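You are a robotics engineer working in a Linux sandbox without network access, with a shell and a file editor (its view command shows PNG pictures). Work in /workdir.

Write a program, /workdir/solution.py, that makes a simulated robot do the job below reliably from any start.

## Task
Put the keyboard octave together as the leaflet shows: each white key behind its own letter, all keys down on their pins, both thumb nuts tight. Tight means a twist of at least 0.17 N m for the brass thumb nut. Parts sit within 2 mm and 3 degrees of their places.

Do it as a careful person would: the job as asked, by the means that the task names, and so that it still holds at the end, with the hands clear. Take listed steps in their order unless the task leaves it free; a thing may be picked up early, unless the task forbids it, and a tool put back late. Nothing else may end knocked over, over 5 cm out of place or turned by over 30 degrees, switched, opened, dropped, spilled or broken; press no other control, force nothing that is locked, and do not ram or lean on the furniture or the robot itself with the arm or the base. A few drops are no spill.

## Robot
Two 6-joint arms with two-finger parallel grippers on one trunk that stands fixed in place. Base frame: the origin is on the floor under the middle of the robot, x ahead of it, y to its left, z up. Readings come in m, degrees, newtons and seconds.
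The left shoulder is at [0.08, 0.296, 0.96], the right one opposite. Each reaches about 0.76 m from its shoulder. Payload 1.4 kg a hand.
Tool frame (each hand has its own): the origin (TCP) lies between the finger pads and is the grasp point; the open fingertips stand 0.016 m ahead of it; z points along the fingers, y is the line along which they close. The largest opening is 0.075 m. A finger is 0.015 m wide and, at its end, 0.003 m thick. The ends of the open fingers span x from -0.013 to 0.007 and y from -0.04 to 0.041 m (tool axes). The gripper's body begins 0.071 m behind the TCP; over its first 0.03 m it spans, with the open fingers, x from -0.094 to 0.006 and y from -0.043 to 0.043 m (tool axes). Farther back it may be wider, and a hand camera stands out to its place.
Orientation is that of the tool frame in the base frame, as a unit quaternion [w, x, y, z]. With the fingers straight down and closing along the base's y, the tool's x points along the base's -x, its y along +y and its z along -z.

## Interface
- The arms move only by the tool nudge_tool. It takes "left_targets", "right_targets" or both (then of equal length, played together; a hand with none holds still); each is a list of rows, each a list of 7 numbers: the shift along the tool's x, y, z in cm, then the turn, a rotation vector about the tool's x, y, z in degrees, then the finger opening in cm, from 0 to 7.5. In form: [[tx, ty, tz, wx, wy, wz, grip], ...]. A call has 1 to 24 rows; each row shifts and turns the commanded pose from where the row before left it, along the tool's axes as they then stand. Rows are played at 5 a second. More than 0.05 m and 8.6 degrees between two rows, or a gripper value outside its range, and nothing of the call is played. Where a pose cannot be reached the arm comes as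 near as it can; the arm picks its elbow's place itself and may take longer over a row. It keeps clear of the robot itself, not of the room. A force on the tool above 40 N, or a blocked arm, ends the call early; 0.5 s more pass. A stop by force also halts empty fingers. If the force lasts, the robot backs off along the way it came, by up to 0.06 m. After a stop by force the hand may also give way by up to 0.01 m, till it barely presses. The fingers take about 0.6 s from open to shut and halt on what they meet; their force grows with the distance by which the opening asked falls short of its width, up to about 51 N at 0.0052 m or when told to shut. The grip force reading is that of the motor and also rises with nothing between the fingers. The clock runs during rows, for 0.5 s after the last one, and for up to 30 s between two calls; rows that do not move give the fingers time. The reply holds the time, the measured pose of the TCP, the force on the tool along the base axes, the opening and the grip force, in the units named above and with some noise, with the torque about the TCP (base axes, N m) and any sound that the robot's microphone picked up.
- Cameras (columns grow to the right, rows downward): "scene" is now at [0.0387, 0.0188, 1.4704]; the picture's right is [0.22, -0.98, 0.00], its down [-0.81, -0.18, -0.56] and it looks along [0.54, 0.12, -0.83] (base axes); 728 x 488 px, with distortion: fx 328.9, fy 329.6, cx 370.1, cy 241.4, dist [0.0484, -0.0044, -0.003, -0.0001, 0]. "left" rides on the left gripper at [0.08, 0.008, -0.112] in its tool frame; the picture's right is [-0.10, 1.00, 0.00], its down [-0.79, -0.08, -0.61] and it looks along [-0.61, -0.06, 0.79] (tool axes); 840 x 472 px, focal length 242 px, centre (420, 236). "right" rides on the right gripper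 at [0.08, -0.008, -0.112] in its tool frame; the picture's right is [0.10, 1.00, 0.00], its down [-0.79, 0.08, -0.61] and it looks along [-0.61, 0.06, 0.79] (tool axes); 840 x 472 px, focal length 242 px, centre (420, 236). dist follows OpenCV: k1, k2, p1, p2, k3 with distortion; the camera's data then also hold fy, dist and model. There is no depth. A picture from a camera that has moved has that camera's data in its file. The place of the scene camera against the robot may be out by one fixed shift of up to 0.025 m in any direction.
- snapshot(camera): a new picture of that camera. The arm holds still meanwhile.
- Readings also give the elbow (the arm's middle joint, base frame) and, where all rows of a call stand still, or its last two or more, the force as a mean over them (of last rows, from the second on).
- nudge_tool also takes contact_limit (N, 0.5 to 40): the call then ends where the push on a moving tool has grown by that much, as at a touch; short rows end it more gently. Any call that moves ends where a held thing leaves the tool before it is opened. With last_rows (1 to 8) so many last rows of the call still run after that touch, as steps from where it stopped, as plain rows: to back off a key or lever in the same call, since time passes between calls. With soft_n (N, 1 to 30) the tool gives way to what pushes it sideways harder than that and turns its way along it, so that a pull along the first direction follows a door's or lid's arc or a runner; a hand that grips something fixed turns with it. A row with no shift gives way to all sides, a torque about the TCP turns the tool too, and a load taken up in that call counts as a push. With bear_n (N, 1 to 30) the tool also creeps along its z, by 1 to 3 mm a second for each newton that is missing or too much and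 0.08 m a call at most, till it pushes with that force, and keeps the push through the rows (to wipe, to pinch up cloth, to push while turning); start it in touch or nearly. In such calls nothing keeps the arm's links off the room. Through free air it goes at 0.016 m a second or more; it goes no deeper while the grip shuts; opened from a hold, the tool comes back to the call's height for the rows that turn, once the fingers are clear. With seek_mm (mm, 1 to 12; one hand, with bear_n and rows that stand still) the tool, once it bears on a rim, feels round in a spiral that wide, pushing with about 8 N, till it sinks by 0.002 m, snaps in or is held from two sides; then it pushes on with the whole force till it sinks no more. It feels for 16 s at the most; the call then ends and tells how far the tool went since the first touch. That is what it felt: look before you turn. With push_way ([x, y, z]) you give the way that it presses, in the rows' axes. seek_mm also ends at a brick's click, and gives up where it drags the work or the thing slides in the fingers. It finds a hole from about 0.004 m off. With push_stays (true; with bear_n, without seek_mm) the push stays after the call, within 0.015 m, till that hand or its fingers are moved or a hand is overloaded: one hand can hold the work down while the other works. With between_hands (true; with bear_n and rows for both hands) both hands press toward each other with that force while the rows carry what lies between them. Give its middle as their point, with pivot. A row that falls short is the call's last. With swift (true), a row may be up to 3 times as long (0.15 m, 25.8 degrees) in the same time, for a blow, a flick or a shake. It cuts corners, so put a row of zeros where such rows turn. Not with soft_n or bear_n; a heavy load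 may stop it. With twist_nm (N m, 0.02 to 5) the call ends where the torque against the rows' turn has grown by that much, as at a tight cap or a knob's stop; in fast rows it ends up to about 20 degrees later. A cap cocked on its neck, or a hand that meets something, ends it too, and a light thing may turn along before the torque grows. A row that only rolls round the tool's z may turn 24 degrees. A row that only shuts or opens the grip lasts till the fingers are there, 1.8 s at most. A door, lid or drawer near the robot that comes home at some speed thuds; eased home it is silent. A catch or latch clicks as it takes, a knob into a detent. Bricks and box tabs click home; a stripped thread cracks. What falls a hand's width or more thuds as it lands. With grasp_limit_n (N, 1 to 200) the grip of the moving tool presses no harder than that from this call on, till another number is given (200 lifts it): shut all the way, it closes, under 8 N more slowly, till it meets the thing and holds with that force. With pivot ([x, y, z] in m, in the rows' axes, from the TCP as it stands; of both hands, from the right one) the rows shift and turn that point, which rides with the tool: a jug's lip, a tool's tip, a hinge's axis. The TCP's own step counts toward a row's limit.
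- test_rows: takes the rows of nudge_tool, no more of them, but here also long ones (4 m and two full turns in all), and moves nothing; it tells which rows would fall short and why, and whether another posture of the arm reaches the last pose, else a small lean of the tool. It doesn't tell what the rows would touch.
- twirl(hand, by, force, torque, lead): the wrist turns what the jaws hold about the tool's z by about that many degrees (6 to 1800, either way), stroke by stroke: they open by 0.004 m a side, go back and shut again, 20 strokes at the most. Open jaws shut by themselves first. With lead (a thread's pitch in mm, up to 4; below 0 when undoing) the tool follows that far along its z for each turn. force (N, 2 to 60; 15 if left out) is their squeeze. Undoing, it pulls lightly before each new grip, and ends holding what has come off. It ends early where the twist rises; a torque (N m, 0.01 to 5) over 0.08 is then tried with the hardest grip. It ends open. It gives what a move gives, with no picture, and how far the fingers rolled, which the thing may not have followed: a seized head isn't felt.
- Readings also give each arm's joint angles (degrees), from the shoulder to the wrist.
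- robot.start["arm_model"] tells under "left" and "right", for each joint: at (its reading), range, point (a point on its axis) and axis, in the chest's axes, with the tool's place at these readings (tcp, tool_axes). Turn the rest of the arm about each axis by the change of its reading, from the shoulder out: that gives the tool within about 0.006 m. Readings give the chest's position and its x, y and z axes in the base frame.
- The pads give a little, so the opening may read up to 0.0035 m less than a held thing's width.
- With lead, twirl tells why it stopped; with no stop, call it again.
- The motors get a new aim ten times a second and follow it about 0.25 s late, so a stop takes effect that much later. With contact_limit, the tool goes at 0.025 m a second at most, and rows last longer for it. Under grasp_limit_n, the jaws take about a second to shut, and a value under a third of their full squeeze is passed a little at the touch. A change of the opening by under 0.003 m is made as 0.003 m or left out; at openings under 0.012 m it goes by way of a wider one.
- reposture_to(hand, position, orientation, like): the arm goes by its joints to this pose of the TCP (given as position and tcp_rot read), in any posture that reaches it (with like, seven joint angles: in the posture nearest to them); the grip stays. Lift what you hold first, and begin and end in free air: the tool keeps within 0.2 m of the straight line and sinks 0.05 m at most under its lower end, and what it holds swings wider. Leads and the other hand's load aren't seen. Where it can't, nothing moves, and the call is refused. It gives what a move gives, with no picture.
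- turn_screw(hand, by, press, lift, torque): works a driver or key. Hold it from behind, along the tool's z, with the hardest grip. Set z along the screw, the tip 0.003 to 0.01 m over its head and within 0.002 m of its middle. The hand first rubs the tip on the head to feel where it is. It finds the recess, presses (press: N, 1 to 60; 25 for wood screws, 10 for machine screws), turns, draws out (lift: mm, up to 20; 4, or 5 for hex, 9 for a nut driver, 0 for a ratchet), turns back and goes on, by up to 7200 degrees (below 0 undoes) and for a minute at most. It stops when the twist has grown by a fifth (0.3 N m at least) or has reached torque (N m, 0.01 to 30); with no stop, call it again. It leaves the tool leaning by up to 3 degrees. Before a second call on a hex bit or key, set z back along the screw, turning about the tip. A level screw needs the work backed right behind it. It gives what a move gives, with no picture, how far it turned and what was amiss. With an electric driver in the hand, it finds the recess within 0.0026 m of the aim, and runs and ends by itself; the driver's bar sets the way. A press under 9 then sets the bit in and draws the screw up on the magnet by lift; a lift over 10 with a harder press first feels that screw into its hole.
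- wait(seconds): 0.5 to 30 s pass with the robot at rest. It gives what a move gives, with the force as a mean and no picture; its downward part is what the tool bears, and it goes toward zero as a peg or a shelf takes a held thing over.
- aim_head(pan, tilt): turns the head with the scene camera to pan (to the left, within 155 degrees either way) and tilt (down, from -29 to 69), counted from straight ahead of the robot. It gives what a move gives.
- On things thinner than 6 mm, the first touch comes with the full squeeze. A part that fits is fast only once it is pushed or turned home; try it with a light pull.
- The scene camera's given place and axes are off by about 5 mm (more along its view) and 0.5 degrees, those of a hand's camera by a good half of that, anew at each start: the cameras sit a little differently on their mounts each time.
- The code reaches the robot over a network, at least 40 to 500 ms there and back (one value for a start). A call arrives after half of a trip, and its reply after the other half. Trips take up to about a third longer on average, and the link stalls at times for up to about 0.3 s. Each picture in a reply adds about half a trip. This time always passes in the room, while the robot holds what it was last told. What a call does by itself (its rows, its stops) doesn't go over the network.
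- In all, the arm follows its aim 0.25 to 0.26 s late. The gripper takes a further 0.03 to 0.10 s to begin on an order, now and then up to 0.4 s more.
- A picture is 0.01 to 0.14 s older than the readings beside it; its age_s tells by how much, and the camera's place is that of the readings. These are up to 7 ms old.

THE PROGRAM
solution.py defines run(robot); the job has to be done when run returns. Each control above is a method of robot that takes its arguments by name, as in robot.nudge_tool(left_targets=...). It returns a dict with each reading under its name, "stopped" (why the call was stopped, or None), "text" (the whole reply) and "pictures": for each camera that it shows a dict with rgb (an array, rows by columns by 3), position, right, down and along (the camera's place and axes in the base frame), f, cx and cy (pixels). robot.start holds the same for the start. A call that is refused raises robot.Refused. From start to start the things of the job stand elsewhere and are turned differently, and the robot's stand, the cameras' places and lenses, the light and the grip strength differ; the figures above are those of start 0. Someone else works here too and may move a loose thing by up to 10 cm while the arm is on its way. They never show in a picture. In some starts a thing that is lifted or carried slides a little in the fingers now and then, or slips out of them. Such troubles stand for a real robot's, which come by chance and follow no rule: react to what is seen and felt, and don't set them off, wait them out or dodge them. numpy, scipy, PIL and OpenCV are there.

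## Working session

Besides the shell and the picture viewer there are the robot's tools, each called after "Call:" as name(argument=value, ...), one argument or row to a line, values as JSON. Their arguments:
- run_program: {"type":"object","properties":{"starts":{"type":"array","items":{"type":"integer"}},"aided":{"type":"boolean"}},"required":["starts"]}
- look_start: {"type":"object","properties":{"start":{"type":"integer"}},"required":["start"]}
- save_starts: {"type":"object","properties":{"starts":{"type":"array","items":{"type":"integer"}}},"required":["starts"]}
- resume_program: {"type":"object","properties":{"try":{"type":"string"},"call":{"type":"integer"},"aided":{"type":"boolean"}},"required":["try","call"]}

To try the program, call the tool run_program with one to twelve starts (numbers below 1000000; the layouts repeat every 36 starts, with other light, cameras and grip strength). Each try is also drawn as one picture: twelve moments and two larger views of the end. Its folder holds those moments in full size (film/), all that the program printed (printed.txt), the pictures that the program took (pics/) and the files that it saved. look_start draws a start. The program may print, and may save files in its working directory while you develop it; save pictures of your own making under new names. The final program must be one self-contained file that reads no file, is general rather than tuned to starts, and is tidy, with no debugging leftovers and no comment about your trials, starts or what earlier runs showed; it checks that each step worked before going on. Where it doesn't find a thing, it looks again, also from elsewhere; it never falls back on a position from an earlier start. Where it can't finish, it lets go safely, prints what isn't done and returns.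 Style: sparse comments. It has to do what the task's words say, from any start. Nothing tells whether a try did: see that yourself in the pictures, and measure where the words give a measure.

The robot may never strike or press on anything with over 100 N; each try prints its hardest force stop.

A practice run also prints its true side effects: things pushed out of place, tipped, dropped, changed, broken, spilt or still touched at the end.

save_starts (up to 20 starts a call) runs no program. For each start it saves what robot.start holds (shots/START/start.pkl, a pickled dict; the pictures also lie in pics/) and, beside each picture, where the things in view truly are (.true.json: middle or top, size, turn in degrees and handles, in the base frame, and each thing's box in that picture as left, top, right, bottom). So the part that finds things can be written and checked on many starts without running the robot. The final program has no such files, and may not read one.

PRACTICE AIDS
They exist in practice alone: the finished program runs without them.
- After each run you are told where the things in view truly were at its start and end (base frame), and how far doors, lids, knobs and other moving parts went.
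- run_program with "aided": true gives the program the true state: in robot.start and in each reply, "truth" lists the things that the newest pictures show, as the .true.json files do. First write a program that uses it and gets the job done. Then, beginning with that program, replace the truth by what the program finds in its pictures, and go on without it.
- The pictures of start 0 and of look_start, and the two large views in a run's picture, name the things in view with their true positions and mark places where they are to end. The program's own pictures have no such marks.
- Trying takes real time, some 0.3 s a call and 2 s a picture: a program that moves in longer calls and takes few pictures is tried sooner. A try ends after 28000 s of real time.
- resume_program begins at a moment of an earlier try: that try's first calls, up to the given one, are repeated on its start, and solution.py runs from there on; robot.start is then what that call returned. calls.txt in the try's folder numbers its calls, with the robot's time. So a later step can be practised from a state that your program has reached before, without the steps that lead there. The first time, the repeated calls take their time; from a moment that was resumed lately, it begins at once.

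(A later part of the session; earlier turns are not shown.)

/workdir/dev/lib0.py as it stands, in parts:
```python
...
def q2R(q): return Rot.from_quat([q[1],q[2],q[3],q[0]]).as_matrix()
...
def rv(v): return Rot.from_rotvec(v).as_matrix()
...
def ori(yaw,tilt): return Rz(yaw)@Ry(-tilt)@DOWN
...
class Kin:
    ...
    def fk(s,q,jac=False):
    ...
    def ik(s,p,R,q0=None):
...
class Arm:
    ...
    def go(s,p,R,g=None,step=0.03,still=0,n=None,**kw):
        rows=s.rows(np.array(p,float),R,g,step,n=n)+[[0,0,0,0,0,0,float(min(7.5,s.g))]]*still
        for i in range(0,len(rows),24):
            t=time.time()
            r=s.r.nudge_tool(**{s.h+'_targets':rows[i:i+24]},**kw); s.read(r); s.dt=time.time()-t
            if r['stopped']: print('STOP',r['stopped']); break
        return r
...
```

View /tmp/a.png

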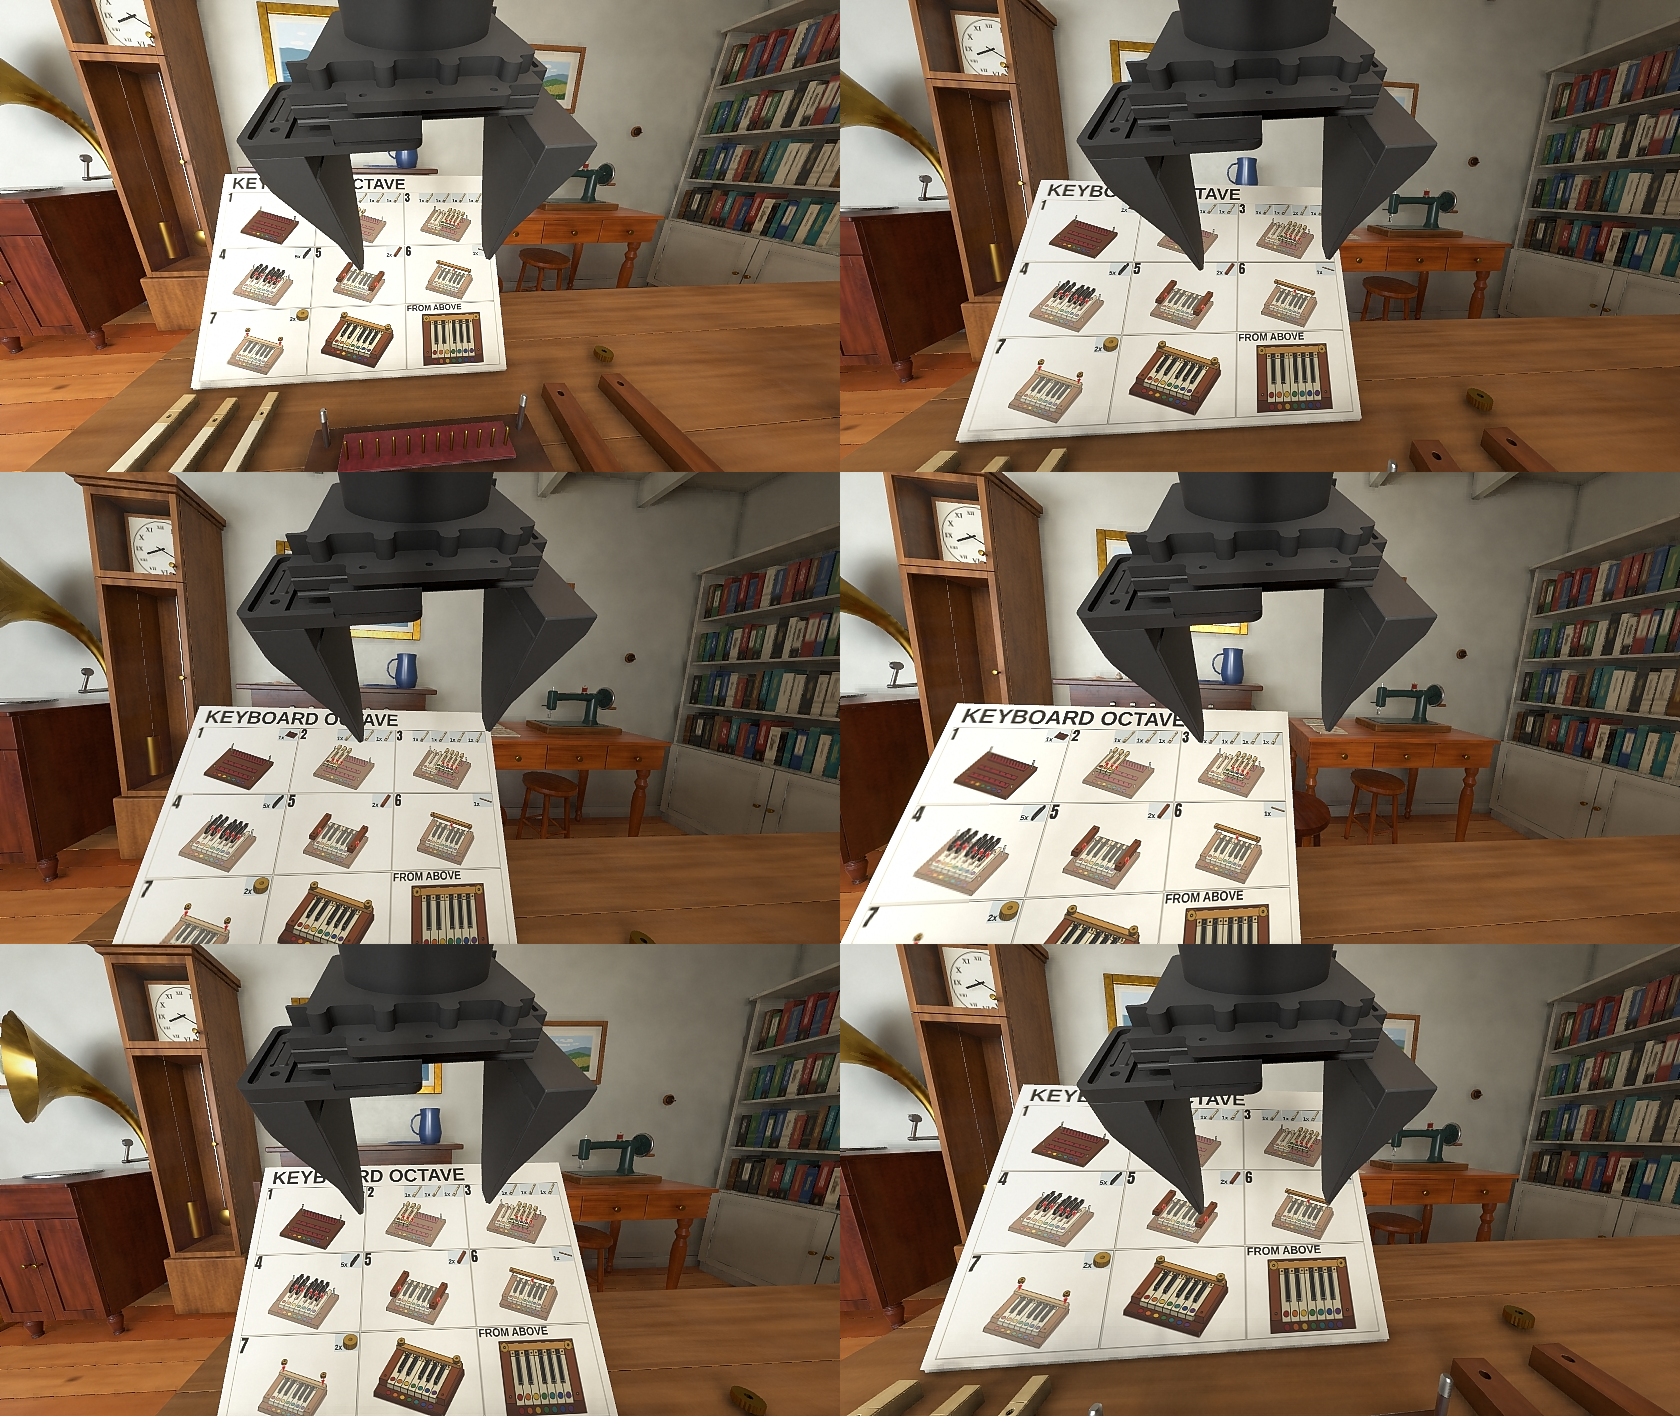

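View /tmp/b.png

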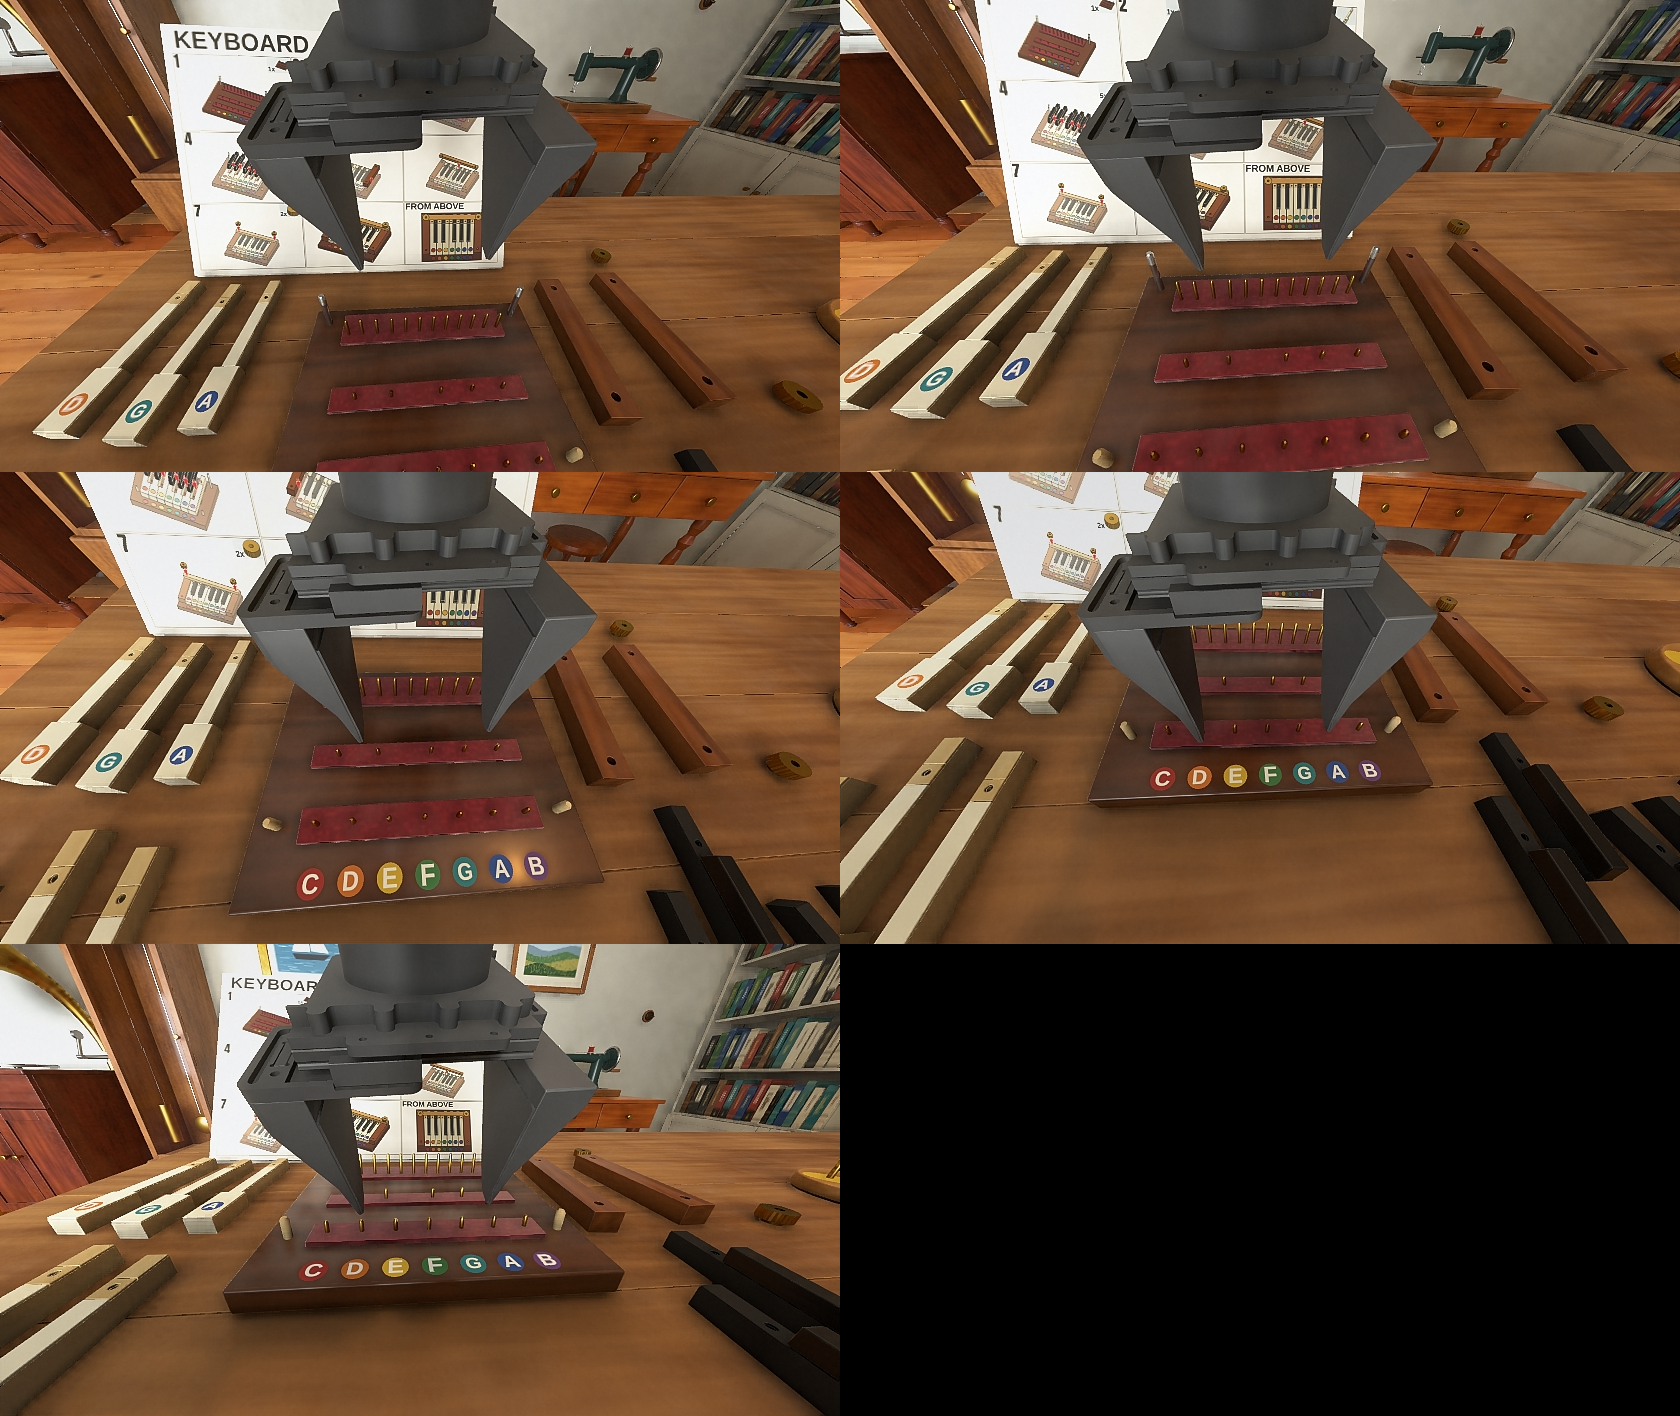

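```bash
cd /workdir; cat > dev/crop.py <<'EOF'
import sys
from PIL import Image
# usage: crop.py out scale file:x0,y0,x1,y1 ... (coordinates in the picture turned by 180 degrees)
out=sys.argv[1]; sc=float(sys.argv[2]); ims=[]
for a in sys.argv[3:]:
    f,b=a.split(':'); im=Image.open(f).convert('RGB')
    if 'scene' not in f and 'film' not in f: im=im.rotate(180)
    if b: im=im.crop(tuple(map(int,b.split(','))))
    ims.append(im.resize((int(im.width*sc),int(im.height*sc)),Image.LANCZOS))
x=y=h=0;pos=[];W=0
for im in ims:
    if x+im.width>1700 and x: x=0;y+=h;h=0
    pos.append((x,y));x+=im.width;h=max(h,im.height);W=max(W,x)
o=Image.new('RGB',(W,y+h))
for im,p in zip(ims,pos): o.paste(im,p)
o.save(out)
EOF
P=runs/004_start5/pics; python3 dev/crop.py /tmp/a.png 4 $P/010_left.png:70,230,460,470 $P/015_left.png:130,290,550,430
python3 dev/crop.py /tmp/b.png 4 $P/019_left.png:270,210,680,470 $P/022_left.png:0,150,260,330 $P/022_left.png:640,300,800,472
```

```text
(no output)
```

View /tmp/a.png

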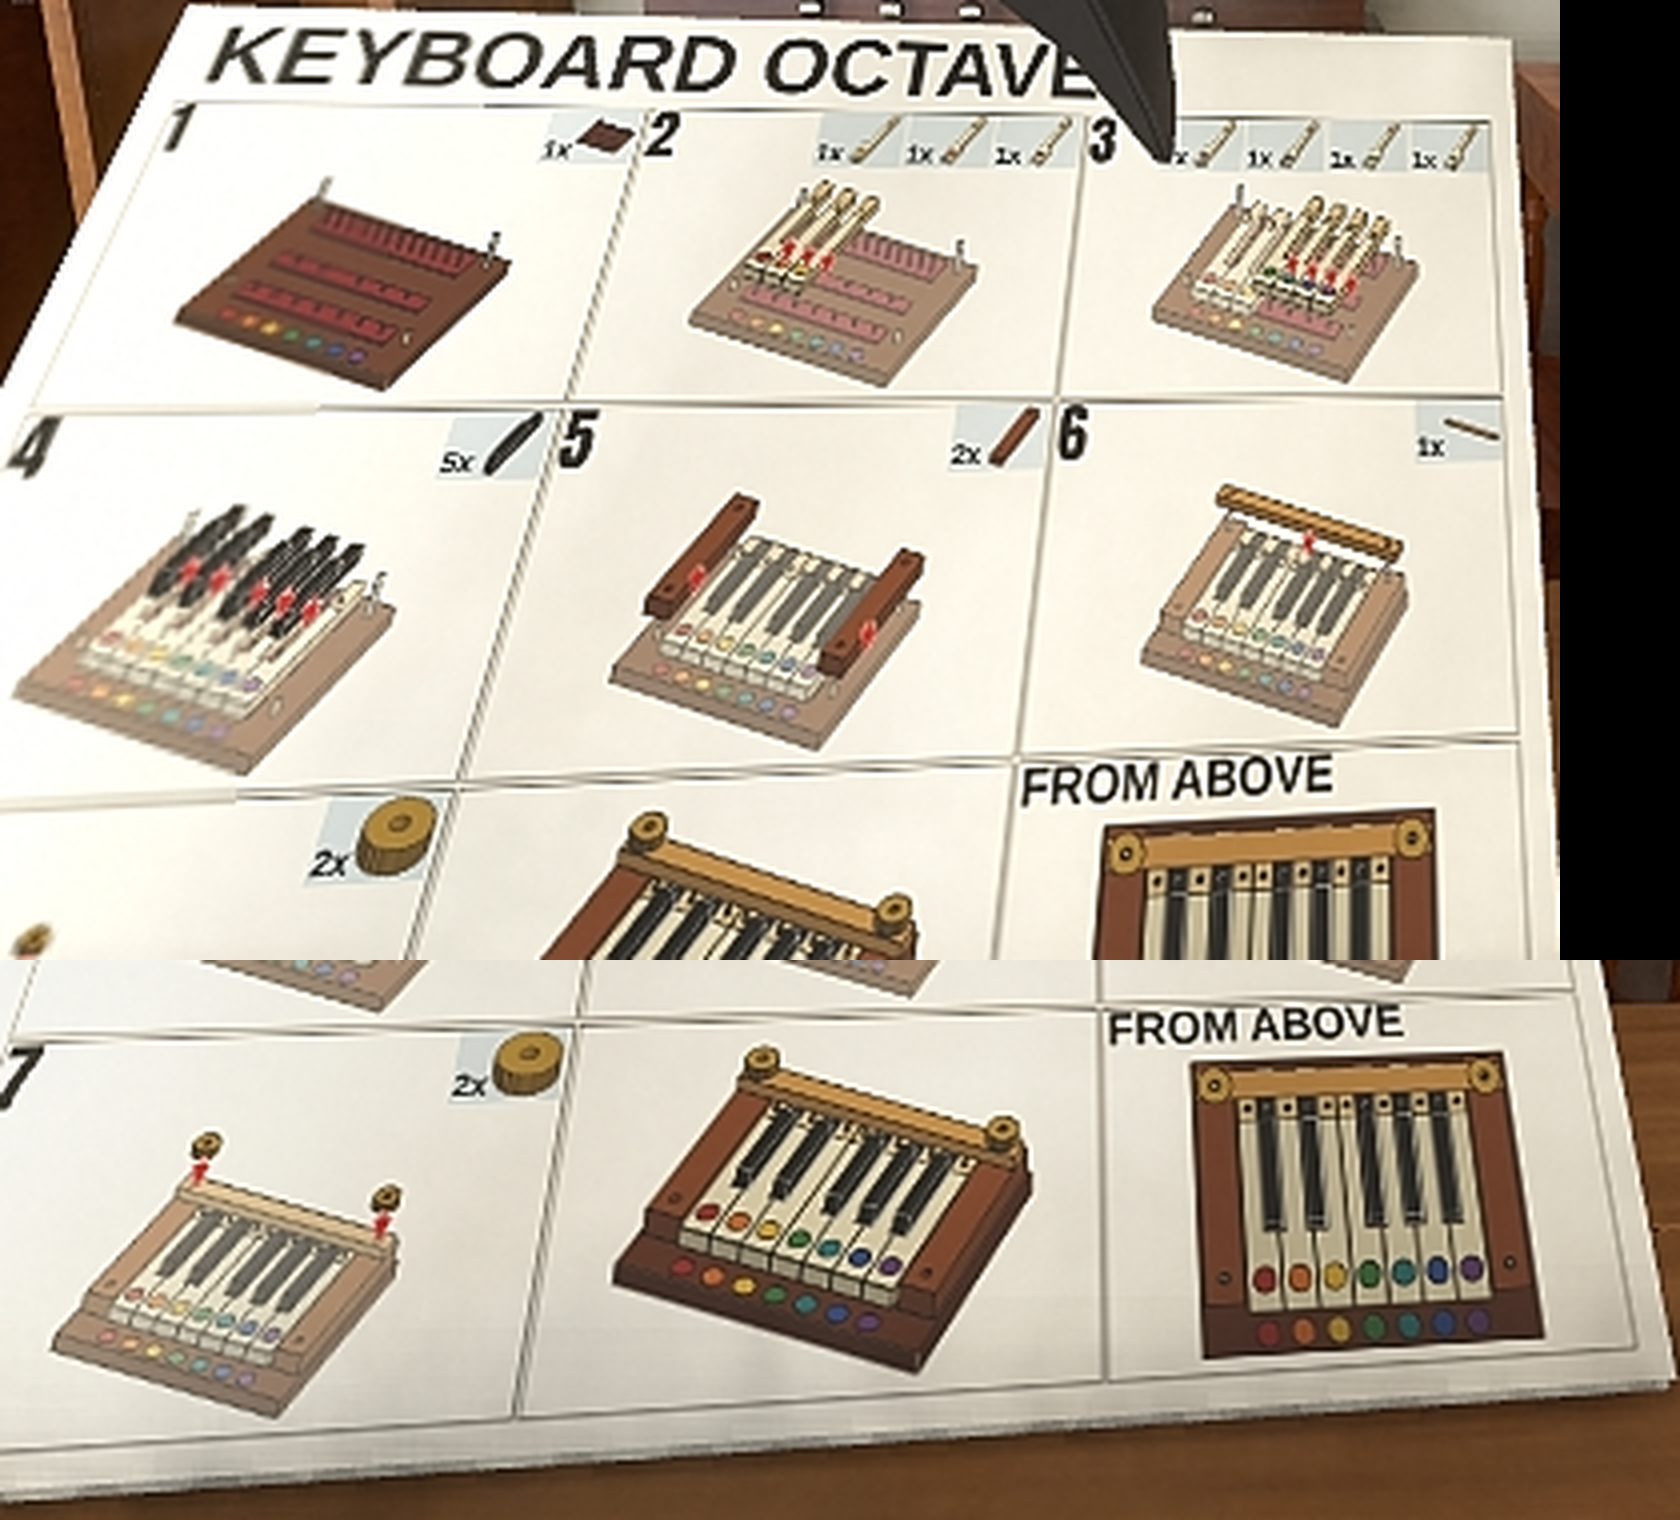

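View /tmp/b.png

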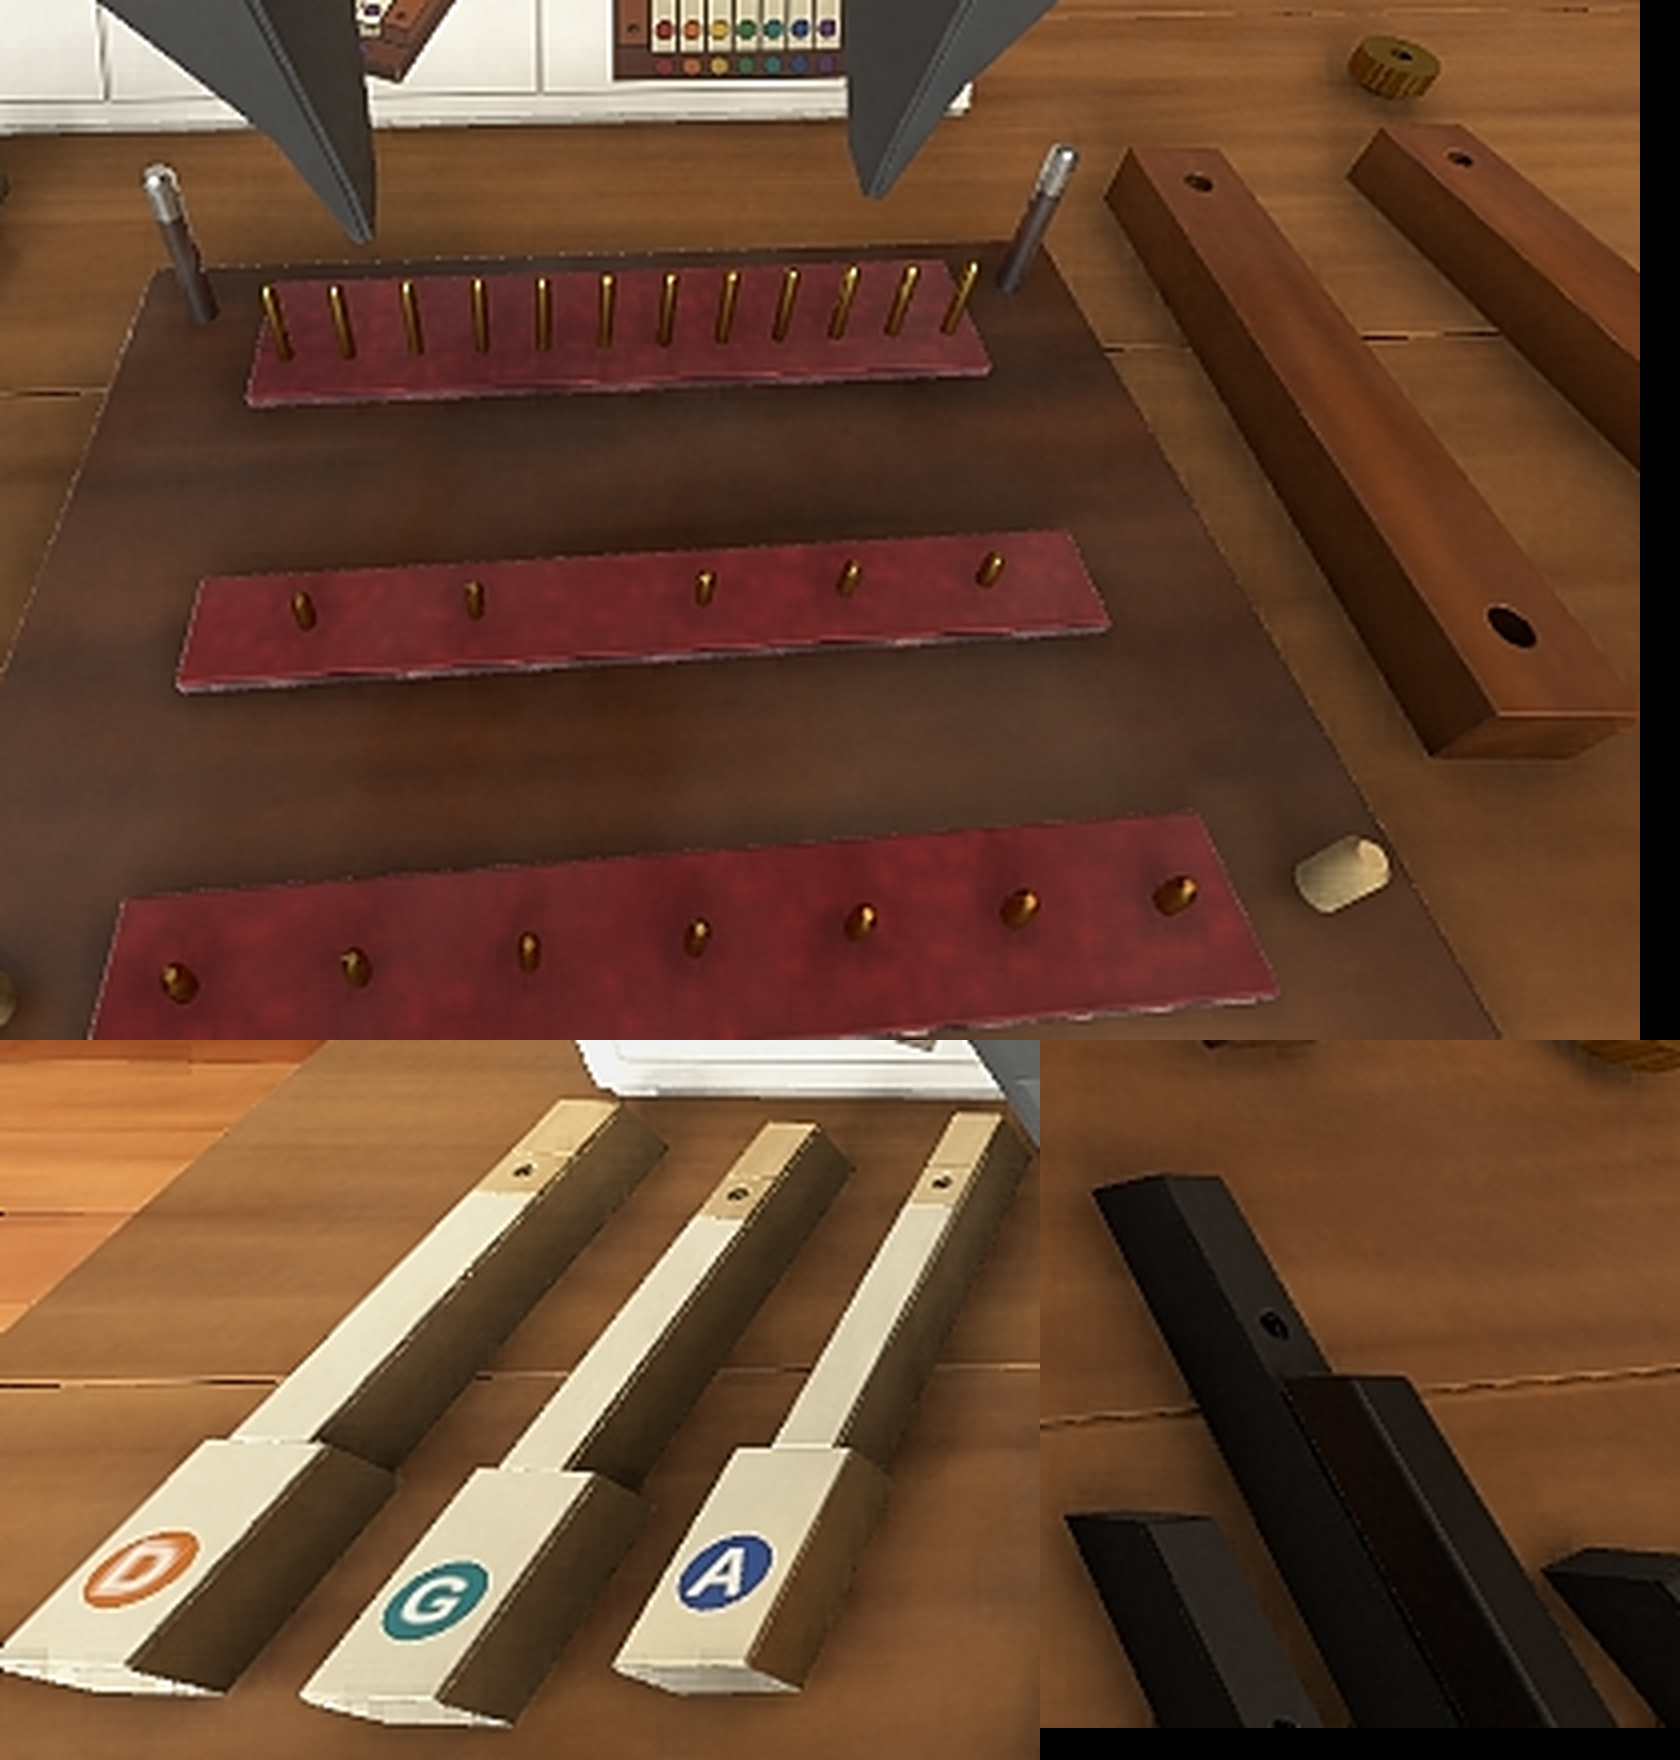

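```bash
cd /workdir; df -h . | tail -1; cat >> dev/lib0.py <<'EOF'
class Log:
    def __init__(s,robot):
        s.robot=robot; s.start=robot.start; s.Refused=robot.Refused; s.f=open('log.pkl','wb'); s.tag=''; s.put('start',{},robot.start)
    def put(s,name,kw,r):
        d={k:v for k,v in r.items() if k!='pictures'}
        d['pictures']={c:{k:v for k,v in p.items() if k!='rgb'} for c,p in r.get('pictures',{}).items()}
        pickle.dump((name,kw,d,s.tag),s.f); s.f.flush()
    def __getattr__(s,name):
        fn=getattr(s.robot,name)
        def call(**kw):
            r=fn(**kw); s.put(name,kw,r); return r
        return call
def load(run):
    import glob,cv2
    d=glob.glob('/workdir/runs/%03d_*'%run)[0] if isinstance(run,int) else run
    f=open(d+'/log.pkl','rb'); out=[]
    while True:
        try: out.append(pickle.load(f))
        except Exception: break
    files={c:sorted(glob.glob(d+'/pics/*_%s.png'%c),key=lambda x:int(os.path.basename(x).split('_')[0])) for c in('left','right','scene')}
    for e in out:
        for c,p in e[2]['pictures'].items():
            p['file']=files[c].pop(0) if files[c] else None
    return out
EOF
cat > solution.py <<'EOF'
import sys; sys.path.insert(0,'/workdir/dev')
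from lib0 import *
def run(robot):
    robot=Log(robot)
    L=Arm(robot,'left'); R=Arm(robot,'right')
    R.go([0.25,-0.40,0.96],ori(0,0))
    def shot(a): return robot.snapshot(camera=a.h)
    L.go([0.42,0.13,0.85],ori(0,5))
    q0,_=L.kin.ik(L.cp,L.cR,L.q)
    for j in range(6):
        robot.tag='j%d'%j
        for d in [1,2,3,3.1,3.2,3.3,3.4,3.5,3.2,2.9,2.6,2.3,2.0,1.5,1,0.5,0,-0.5,-1,-2,-3,-3.1,-3.2,-2,-1,0]:
            q=q0.copy(); q[j]+=d*(1 if j<3 else 1.5)
            L.go(*L.kin.fk(q),still=1)
            if d in(3.5,2.0,-3.2,0,1,-1): shot(L)
    robot.tag='views'
    rng=np.random.default_rng(0)
    for i in range(40):
        p=np.array([rng.uniform(0.40,0.50),rng.uniform(0.05,0.21),rng.uniform(0.84,0.92)])
        o=ori(rng.uniform(-50,30),rng.uniform(-15,25))
        q,e=L.kin.ik(p,o,L.q)
        if e>1e-4 or q[2]<20: continue
        L.go(p,o,still=1); shot(L)
    robot.tag='wait'
    for i in range(3): robot.wait(seconds=3)
    robot.tag='grip'
    L.go([0.38,0.13,0.90],ori(0,10))
    for g in (7.5,6,4.5,3,2.2,1.2,0): 
        L.go(L.cp,L.cR,g,still=4); shot(L)
EOF
```

```text
/dev/vda        252G  1.6G   80G   2% /
```

Call:
run_program(
  starts=[5],
)

```text
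start 5: the program ran to its end; ended at 262 s after 310 calls; force stops 0; side effects: none; picture: runs/005_start5/film.png
truly, at the start (base frame, m): red dot key middle [0.336, 0.336, 0.748], turned -90.0 degrees; orange dot key middle [0.522, 0.404, 0.748], turned -94.0 degrees; yellow dot key middle [0.323, 0.448, 0.748], turned -84.0 degrees; green dot key middle [0.323, 0.294, 0.748], turned -91.0 degrees; teal dot key middle [0.514, 0.349, 0.748], turned -94.0 degrees; blue dot key middle [0.518, 0.303, 0.748], turned -91.0 degrees; purple dot key middle [0.309, 0.396, 0.748], turned -91.0 degrees; black key middle [0.301, -0.04, 0.754], turned -91.0 degrees; black key middle [0.352, -0.076, 0.754], turned -94.0 degrees; black key middle [0.289, -0.133, 0.754], turned -79.0 degrees; black key middle [0.294, -0.173, 0.754], turned -89.0 degrees; black key middle [0.314, -0.253, 0.754], turned -67.0 degrees; cheek block middle [0.499, -0.044, 0.751], turned -94.0 degrees; cheek block middle [0.506, -0.134, 0.751], turned -89.0 degrees; stop rail middle [0.241, 0.147, 0.746], turned 80.0 degrees; brass thumb nut middle [0.432, -0.221, 0.747], turned -104.0 degrees
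truly, at the end (base frame, m): red dot key middle [0.336, 0.336, 0.748], turned -90.0 degrees; orange dot key middle [0.522, 0.404, 0.748], turned -94.0 degrees; yellow dot key middle [0.323, 0.448, 0.748], turned -84.0 degrees; green dot key middle [0.323, 0.294, 0.748], turned -91.0 degrees; teal dot key middle [0.514, 0.349, 0.748], turned -94.0 degrees; blue dot key middle [0.518, 0.303, 0.748], turned -91.0 degrees; purple dot key middle [0.309, 0.396, 0.748], turned -91.0 degrees; black key middle [0.301, -0.04, 0.754], turned -91.0 degrees; black key middle [0.352, -0.076, 0.754], turned -94.0 degrees; black key middle [0.289, -0.133, 0.754], turned -79.0 degrees; black key middle [0.294, -0.173, 0.754], turned -89.0 degrees; black key middle [0.314, -0.253, 0.754], turned -67.0 degrees; cheek block middle [0.499, -0.044, 0.751], turned -94.0 degrees; cheek block middle [0.506, -0.134, 0.751], turned -89.0 degrees; stop rail middle [0.241, 0.147, 0.746], turned 80.0 degrees; brass thumb nut middle [0.432, -0.221, 0.747], turned -104.0 degrees
```

```bash
cd /workdir; cat > /tmp/t.py <<'EOF'
import sys; sys.path.insert(0,'/workdir/dev')
from lib0 import *
np.set_printoptions(suppress=True,linewidth=200,precision=2)
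lg=load(5); st=lg[0][2]
k=Kin(st['arm_model']['left'],np.array(st['chest position']))
cp=np.array(st['left_position']); cR=q2R(st['left_tcp_rot'])
last=None
for name,kw,r,tag in lg[1:]:
    if name=='nudge_tool' and 'left_targets' in kw:
        for row in kw['left_targets']:
            cp=cp+cR@np.array(row[:3])/100; cR=cR@rv(np.radians(row[3:6]))
        q=np.array(r['left_joint angles'])[J]
        qc,_=k.ik(cp,cR,q); qm,_=k.ik(np.array(r['left_position']),q2R(r['left_tcp_rot']),q)
        if tag[:1]=='j':
            j=int(tag[1])
            if tag!=last: print('\n',tag,'all',qm-qc,'\n   ',end='')
            print('%.2f:%.2f'%(qc[j],qm[j]-qc[j]),end=' ')
        elif tag=='views':
            print(q,'qm-q',qm-q,'qm-qc',qm-qc, r['left_force'])
        last=tag
    if name=='wait': print(r['left_position'],r['left_tcp_rot'])
EOF
python3 /tmp/t.py
```

```text
 j0 all [-0.48 -1.12  1.4   0.2  -0.82 -0.36] 
   24.59:-0.48 25.59:-0.13 26.59:-0.32 26.69:-0.45 26.79:-0.46 26.89:-0.52 26.99:-0.43 27.09:-0.51 26.79:-0.21 26.49:-0.04 26.19:0.12 25.89:0.36 25.59:0.44 25.09:0.45 24.59:0.39 24.09:0.35 23.59:0.35 23.09:0.42 22.59:0.28 21.59:0.27 20.59:0.23 20.49:0.31 20.39:0.41 21.59:-0.39 22.59:-0.32 23.59:-0.32 
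 j1 all [-0.26 -0.88  0.59  0.34 -0.35 -0.12] 
   38.02:-0.88 39.02:-1.04 40.02:-1.05 40.12:-0.89 40.22:-0.99 40.32:-1.07 40.42:-1.17 40.52:-1.25 40.22:-0.92 39.92:-0.62 39.62:-0.30 39.32:-0.09 39.02:0.24 38.52:0.61 38.02:1.13 37.52:1.67 37.02:1.93 36.52:1.60 36.02:1.77 35.02:1.53 34.02:1.30 33.92:1.43 33.82:1.39 35.02:0.34 36.02:-0.65 37.02:-0.78 
 j2 all [-0.17 -0.87 -0.42  0.06 -0.42 -0.15] 
   85.70:-0.42 86.70:-0.53 87.70:-0.47 87.80:-0.69 87.90:-0.75 88.00:-0.73 88.10:-0.79 88.20:-0.42 87.90:-0.13 87.60:0.11 87.30:0.34 87.00:0.33 86.70:0.59 86.20:0.68 85.70:0.41 85.20:0.80 84.70:0.50 84.20:0.92 83.70:0.93 82.70:0.83 81.70:0.87 81.60:0.67 81.50:0.73 82.70:-0.34 83.70:-0.44 84.70:-0.66 
 j3 all [-0.07 -0.62 -0.54 -1.04 -0.34 -0.18] 
   55.20:-1.04 56.70:-1.13 58.20:-0.99 58.35:-1.02 58.50:-0.79 58.65:-1.01 58.80:-1.23 58.95:-1.07 58.50:-0.63 58.05:-0.21 57.60:0.26 57.15:0.64 56.70:0.74 55.95:1.00 55.20:0.16 54.45:0.38 53.70:0.63 52.95:1.30 52.20:0.69 50.70:0.94 49.20:1.23 49.05:1.35 48.90:1.50 50.70:-0.36 52.20:-0.85 53.70:-0.41 
 j4 all [ 0.05 -0.37 -0.27 -0.11 -0.8   0.  ] 
   93.50:-0.80 95.00:-1.01 96.50:-0.98 96.65:-0.61 96.80:-0.77 96.95:-0.86 97.10:-1.01 97.25:-0.69 96.80:-0.24 96.35:0.06 95.90:0.41 95.45:0.74 95.00:0.57 94.25:0.93 93.50:0.59 92.75:0.89 92.00:0.66 91.25:1.05 90.50:0.77 89.00:0.78 87.50:0.90 87.35:0.68 87.20:0.83 89.00:-0.71 90.50:-0.98 92.00:-1.04 
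 j5 all [ 0.01 -0.33 -0.04 -0.19 -0.58 -0.56] 
   25.01:-0.56 26.51:-0.62 28.01:-0.60 28.16:-0.64 28.31:-0.38 28.46:-0.41 28.61:-0.56 28.76:-0.39 28.31:0.04 27.86:0.43 27.41:0.88 26.96:0.74 26.51:1.01 25.76:0.57 25.01:0.88 24.26:0.86 23.51:0.93 22.76:0.92 22.01:0.85 20.51:1.03 19.01:0.96 18.86:0.59 18.71:0.74 20.51:-0.54 22.01:-0.36 23.51:-0.37 [ 26.4  37.7  84.5  42.2  84.3 -20.1] qm-q [ 0.01  0.01 -0.02 -0.03  0.09  0.  ] qm-qc [-0.33 -1.21  1.27  0.64  0.84  0.92] [-5.9, 3.1, 0.1]
[20.5 33.6 83.3 43.1 94.3 12. ] qm-q [-0.02  0.08  0.   -0.09  0.02  0.02] qm-qc [ 0.28  1.64  0.97 -0.79 -0.86 -0.66] [-1.9, -0.7, -4.2]
[ 30.6  48.8  49.6  66.6  86.8 -15.1] qm-q [-0.02 -0.    0.04 -0.09  0.01 -0.  ] qm-qc [-0.11 -1.55  1.64 -1.52  0.83  1.05] [-9.2, 6.9, -2.8]
[18.4 34.7 82.8 62.1 89.1 -8.4] qm-q [-0.02  0.05  0.02 -0.08  0.02  0.06] qm-qc [ 0.2   1.59 -0.69  0.56 -0.62 -0.49] [7.2, -1.6, 0.9]
[32.6 34.2 80.3 59.6 94.6 33.1] qm-q [-0.03  0.09 -0.12  0.13 -0.04 -0.08] qm-qc [-0.09  0.55  0.69  0.92 -0.86 -1.03] [-2.0, 2.1, -2.7]
[13.3 27.2 85.4 58.2 94.2 18.7] qm-q [-0.06 -0.09  0.11 -0.16 -0.09 -0.05] qm-qc [0.31 0.93 0.12 0.12 0.76 1.19] [6.6, -2.4, 2.1]
[23.1 47.  66.5 60.6 93.8 30.4] qm-q [-0.02  0.06 -0.01 -0.03  0.08  0.06] qm-qc [ 0.12 -1.17  1.46 -1.    0.81 -0.07] [-8.8, 5.1, -1.1]
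[20.7 40.9 66.7 72.9 90.4 44.4] qm-q [ 0.07  0.04  0.08 -0.06  0.06  0.02] qm-qc [ 0.42  1.15  0.04 -1.12  0.94 -0.64] [4.8, -2.0, 0.3]
[26.1 52.7 48.1 77.8 90.5  4.8] qm-q [-0.03  0.    0.07 -0.11 -0.1  -0.06] qm-qc [-0.18 -1.17  1.11 -0.71  0.36  1.47] [-11.6, 7.0, -2.6]
[ 26.   43.5  66.5  54.5  85.8 -15.1] qm-q [ 0.04  0.05 -0.02 -0.07  0.01  0.03] qm-qc [-0.07  1.74 -1.14  1.4   1.13  1.3 ] [8.6, -4.4, 0.5]
[27.1 54.7 54.5 72.8 88.4 22.8] qm-q [-0.01  0.11 -0.15  0.09  0.02  0.01] qm-qc [-0.   -1.22  1.41 -0.95 -0.37 -0.67] [-9.5, 5.5, -2.2]
[11.7 40.1 75.6 61.9 92.4 37.5] qm-q [ 0.01  0.15 -0.08 -0.   -0.06 -0.05] qm-qc [ 0.04  1.44 -0.27  0.43 -0.75 -0.48] [9.0, -1.7, -0.4]
[18.2 38.4 69.7 70.9 92.3 43.9] qm-q [ 0.03  0.07 -0.03  0.06 -0.01 -0.04] qm-qc [ 0.02  1.26  1.24 -0.95 -0.09 -0.21] [-1.0, 1.0, -2.4]
[19.5 51.9 51.3 75.  91.6 33.6] qm-q [ 0.   -0.03  0.07 -0.04 -0.06  0.01] qm-qc [-0.09 -0.16 -0.1  -0.2   0.69  1.17] [-9.8, 3.3, -1.7]
[ 18.8  36.   72.8  59.6  85.6 -20.5] qm-q [ 0.06 -0.02  0.19 -0.12  0.1   0.05] qm-qc [ 0.53  1.65 -0.9   0.83  1.06  1.41] [8.6, -3.8, 1.2]
[ 14.9  32.8  93.7  33.2 102.1  30.4] qm-q [ 0.01 -0.04  0.15 -0.12  0.1  -0.06] qm-qc [ 0.49  0.05 -1.11  1.33 -0.91 -0.77] [2.9, -1.7, 1.3]
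[ 28.4  47.4  50.1  69.5 103.3  47.6] qm-q [-0.04 -0.06  0.21 -0.15 -0.07  0.02] qm-qc [ 0.1  -1.61  1.96 -1.49 -0.28 -0.43] [-11.1, 7.2, -4.3]
[23.8 52.1 45.8 83.8 87.9 48. ] qm-q [ 0.01  0.14 -0.14  0.03 -0.    0.04] qm-qc [ 0.44 -1.02  0.24 -0.45  1.09  0.87] [-9.1, 3.7, -2.6]
[ 24.4  35.3  74.1  59.1  85.4 -20.3] qm-q [ 0.05  0.   -0.04 -0.01 -0.04  0.03] qm-qc [-0.09  1.74 -1.07  1.04  0.7   1.33] [8.7, -4.5, 1.4]
[ 31.3  42.   64.5  59.5  85.3 -17.2] qm-q [-0.    0.12 -0.04  0.02  0.03 -0.04] qm-qc [-0.09 -0.43  0.17  1.02 -0.16 -0.48] [-7.8, 4.9, -2.0]
[ 9.7 54.3 57.9 78.1 85.3 25.7] qm-q [ 0.03 -0.08  0.11 -0.11  0.1   0.02] qm-qc [ 0.23 -1.3   0.95 -0.47  0.92 -0.55] [-11.7, 1.9, -0.5]
[23.2 52.6 46.8 86.5 87.6 19.2] qm-q [ 0.1   0.08 -0.07  0.07  0.08 -0.05] qm-qc [-0.04  1.78 -0.1  -0.11 -0.87  0.9 ] [-3.5, 1.2, -4.2]
[ 19.7  41.8  78.1  65.3  90.4 -19.2] qm-q [ 0.03  0.    0.03 -0.07  0.04  0.01] qm-qc [ 0.36  1.52 -0.6   0.99 -0.79  1.44] [8.2, -4.6, -0.5]
[20.  53.4 43.4 85.3 89.8 13.8] qm-q [ 0.04 -0.02  0.08 -0.05  0.04  0.03] qm-qc [-0.14 -1.44  1.29 -1.09  0.73 -1.15] [-11.9, 4.9, -1.8]
[13.6 39.9 72.9 69.2 89.7 39.3] qm-q [ 0.03  0.03  0.05 -0.03  0.05 -0.03] qm-qc [ 0.39  1.69 -1.08  1.27 -0.11 -0.69] [8.9, -2.5, 1.0]
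[ 22.7  44.5  58.   75.5  89.7 -14.3] qm-q [ 0.03 -0.03  0.01 -0.08 -0.    0.05] qm-qc [-0.13 -1.42  1.3  -0.76  0.03  1.26] [-10.5, 3.9, -2.6]
[29.4 45.  56.5 61.4 92.9 11.4] qm-q [ 0.05 -0.    0.14 -0.12  0.05  0.03] qm-qc [-0.24 -1.1   0.04  1.74 -1.05 -0.86] [-8.2, 5.2, -1.5]
[26.1 44.5 75.4 63.9 89.1 27.3] qm-q [ 0.    0.   -0.04  0.03  0.02  0.03] qm-qc [ 0.56  1.07 -0.84 -0.01  1.   -0.36] [5.9, -3.3, 0.2]
[ 8.6 59.6 47.2 83.1 85.  27.8] qm-q [-0.04 -0.13  0.23 -0.17 -0.04 -0.02] qm-qc [ 0.01 -2.45  3.52 -2.46  0.79  0.62] [-11.8, 1.6, -1.6]
[ 26.1  33.6  84.4  54.1 101.4  52.3] qm-q [ 0.    0.11 -0.18  0.18  0.01  0.06] qm-qc [ 0.08  1.72 -1.32  1.37 -1.53 -0.69] [6.0, -3.6, 0.5]
[26.3 38.1 68.9 68.2 94.9 47.7] qm-q [-0.05 -0.05  0.09 -0.03  0.    0.06] qm-qc [-0.14 -1.08  1.55 -1.53  0.94  1.  ] [-8.6, 5.2, -3.7]
[ 13.   22.5 105.1  35.3  83.3 -20.2] qm-q [ 0.07  0.02  0.03  0.05  0.06 -0.01] qm-qc [ 0.36  1.44 -0.9   1.21  1.01  1.21] [5.1, -2.5, 0.1]
[18.5 35.9 69.9 62.4 99.3 41. ] qm-q [-0.04  0.06 -0.   -0.07 -0.02 -0.01] qm-qc [-0.35 -0.92  0.72 -0.55 -0.82 -0.88] [-9.2, 3.9, -2.7]
[26.  46.3 67.3 55.7 97.2 30. ] qm-q [-0.03 -0.06  0.04 -0.06 -0.02  0.01] qm-qc [-0.1  -1.26  1.3   1.05  0.49  1.04] [-9.3, 4.1, -1.4]
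[26.3 33.5 76.5 62.  93.7 22. ] qm-q [ 0.    0.01  0.06  0.03 -0.02  0.02] qm-qc [-0.29  1.33 -1.09 -0.57  0.7   0.72] [7.1, -2.7, 0.6]
[ 23.6  20.3 105.   33.6  82.9 -16.8] qm-q [ 0.03 -0.04  0.06 -0.04 -0.04 -0.02] qm-qc [ 0.23  1.55 -1.04  1.41  0.74  1.06] [6.3, -3.3, -0.2]
[29.9 48.6 51.3 74.6 96.8 57.3] qm-q [ 0.02  0.08 -0.09 -0.01  0.05  0.02] qm-qc [-0.23 -0.78  0.26 -0.48 -0.46 -0.8 ] [-10.5, 7.0, -2.8]
[0.4574, 0.0512, 0.9077] [0.073, -0.242, 0.967, 0.011]
[0.4575, 0.0509, 0.9078] [0.073, -0.242, 0.967, 0.011]
[0.4576, 0.0507, 0.9077] [0.073, -0.242, 0.967, 0.011]
```

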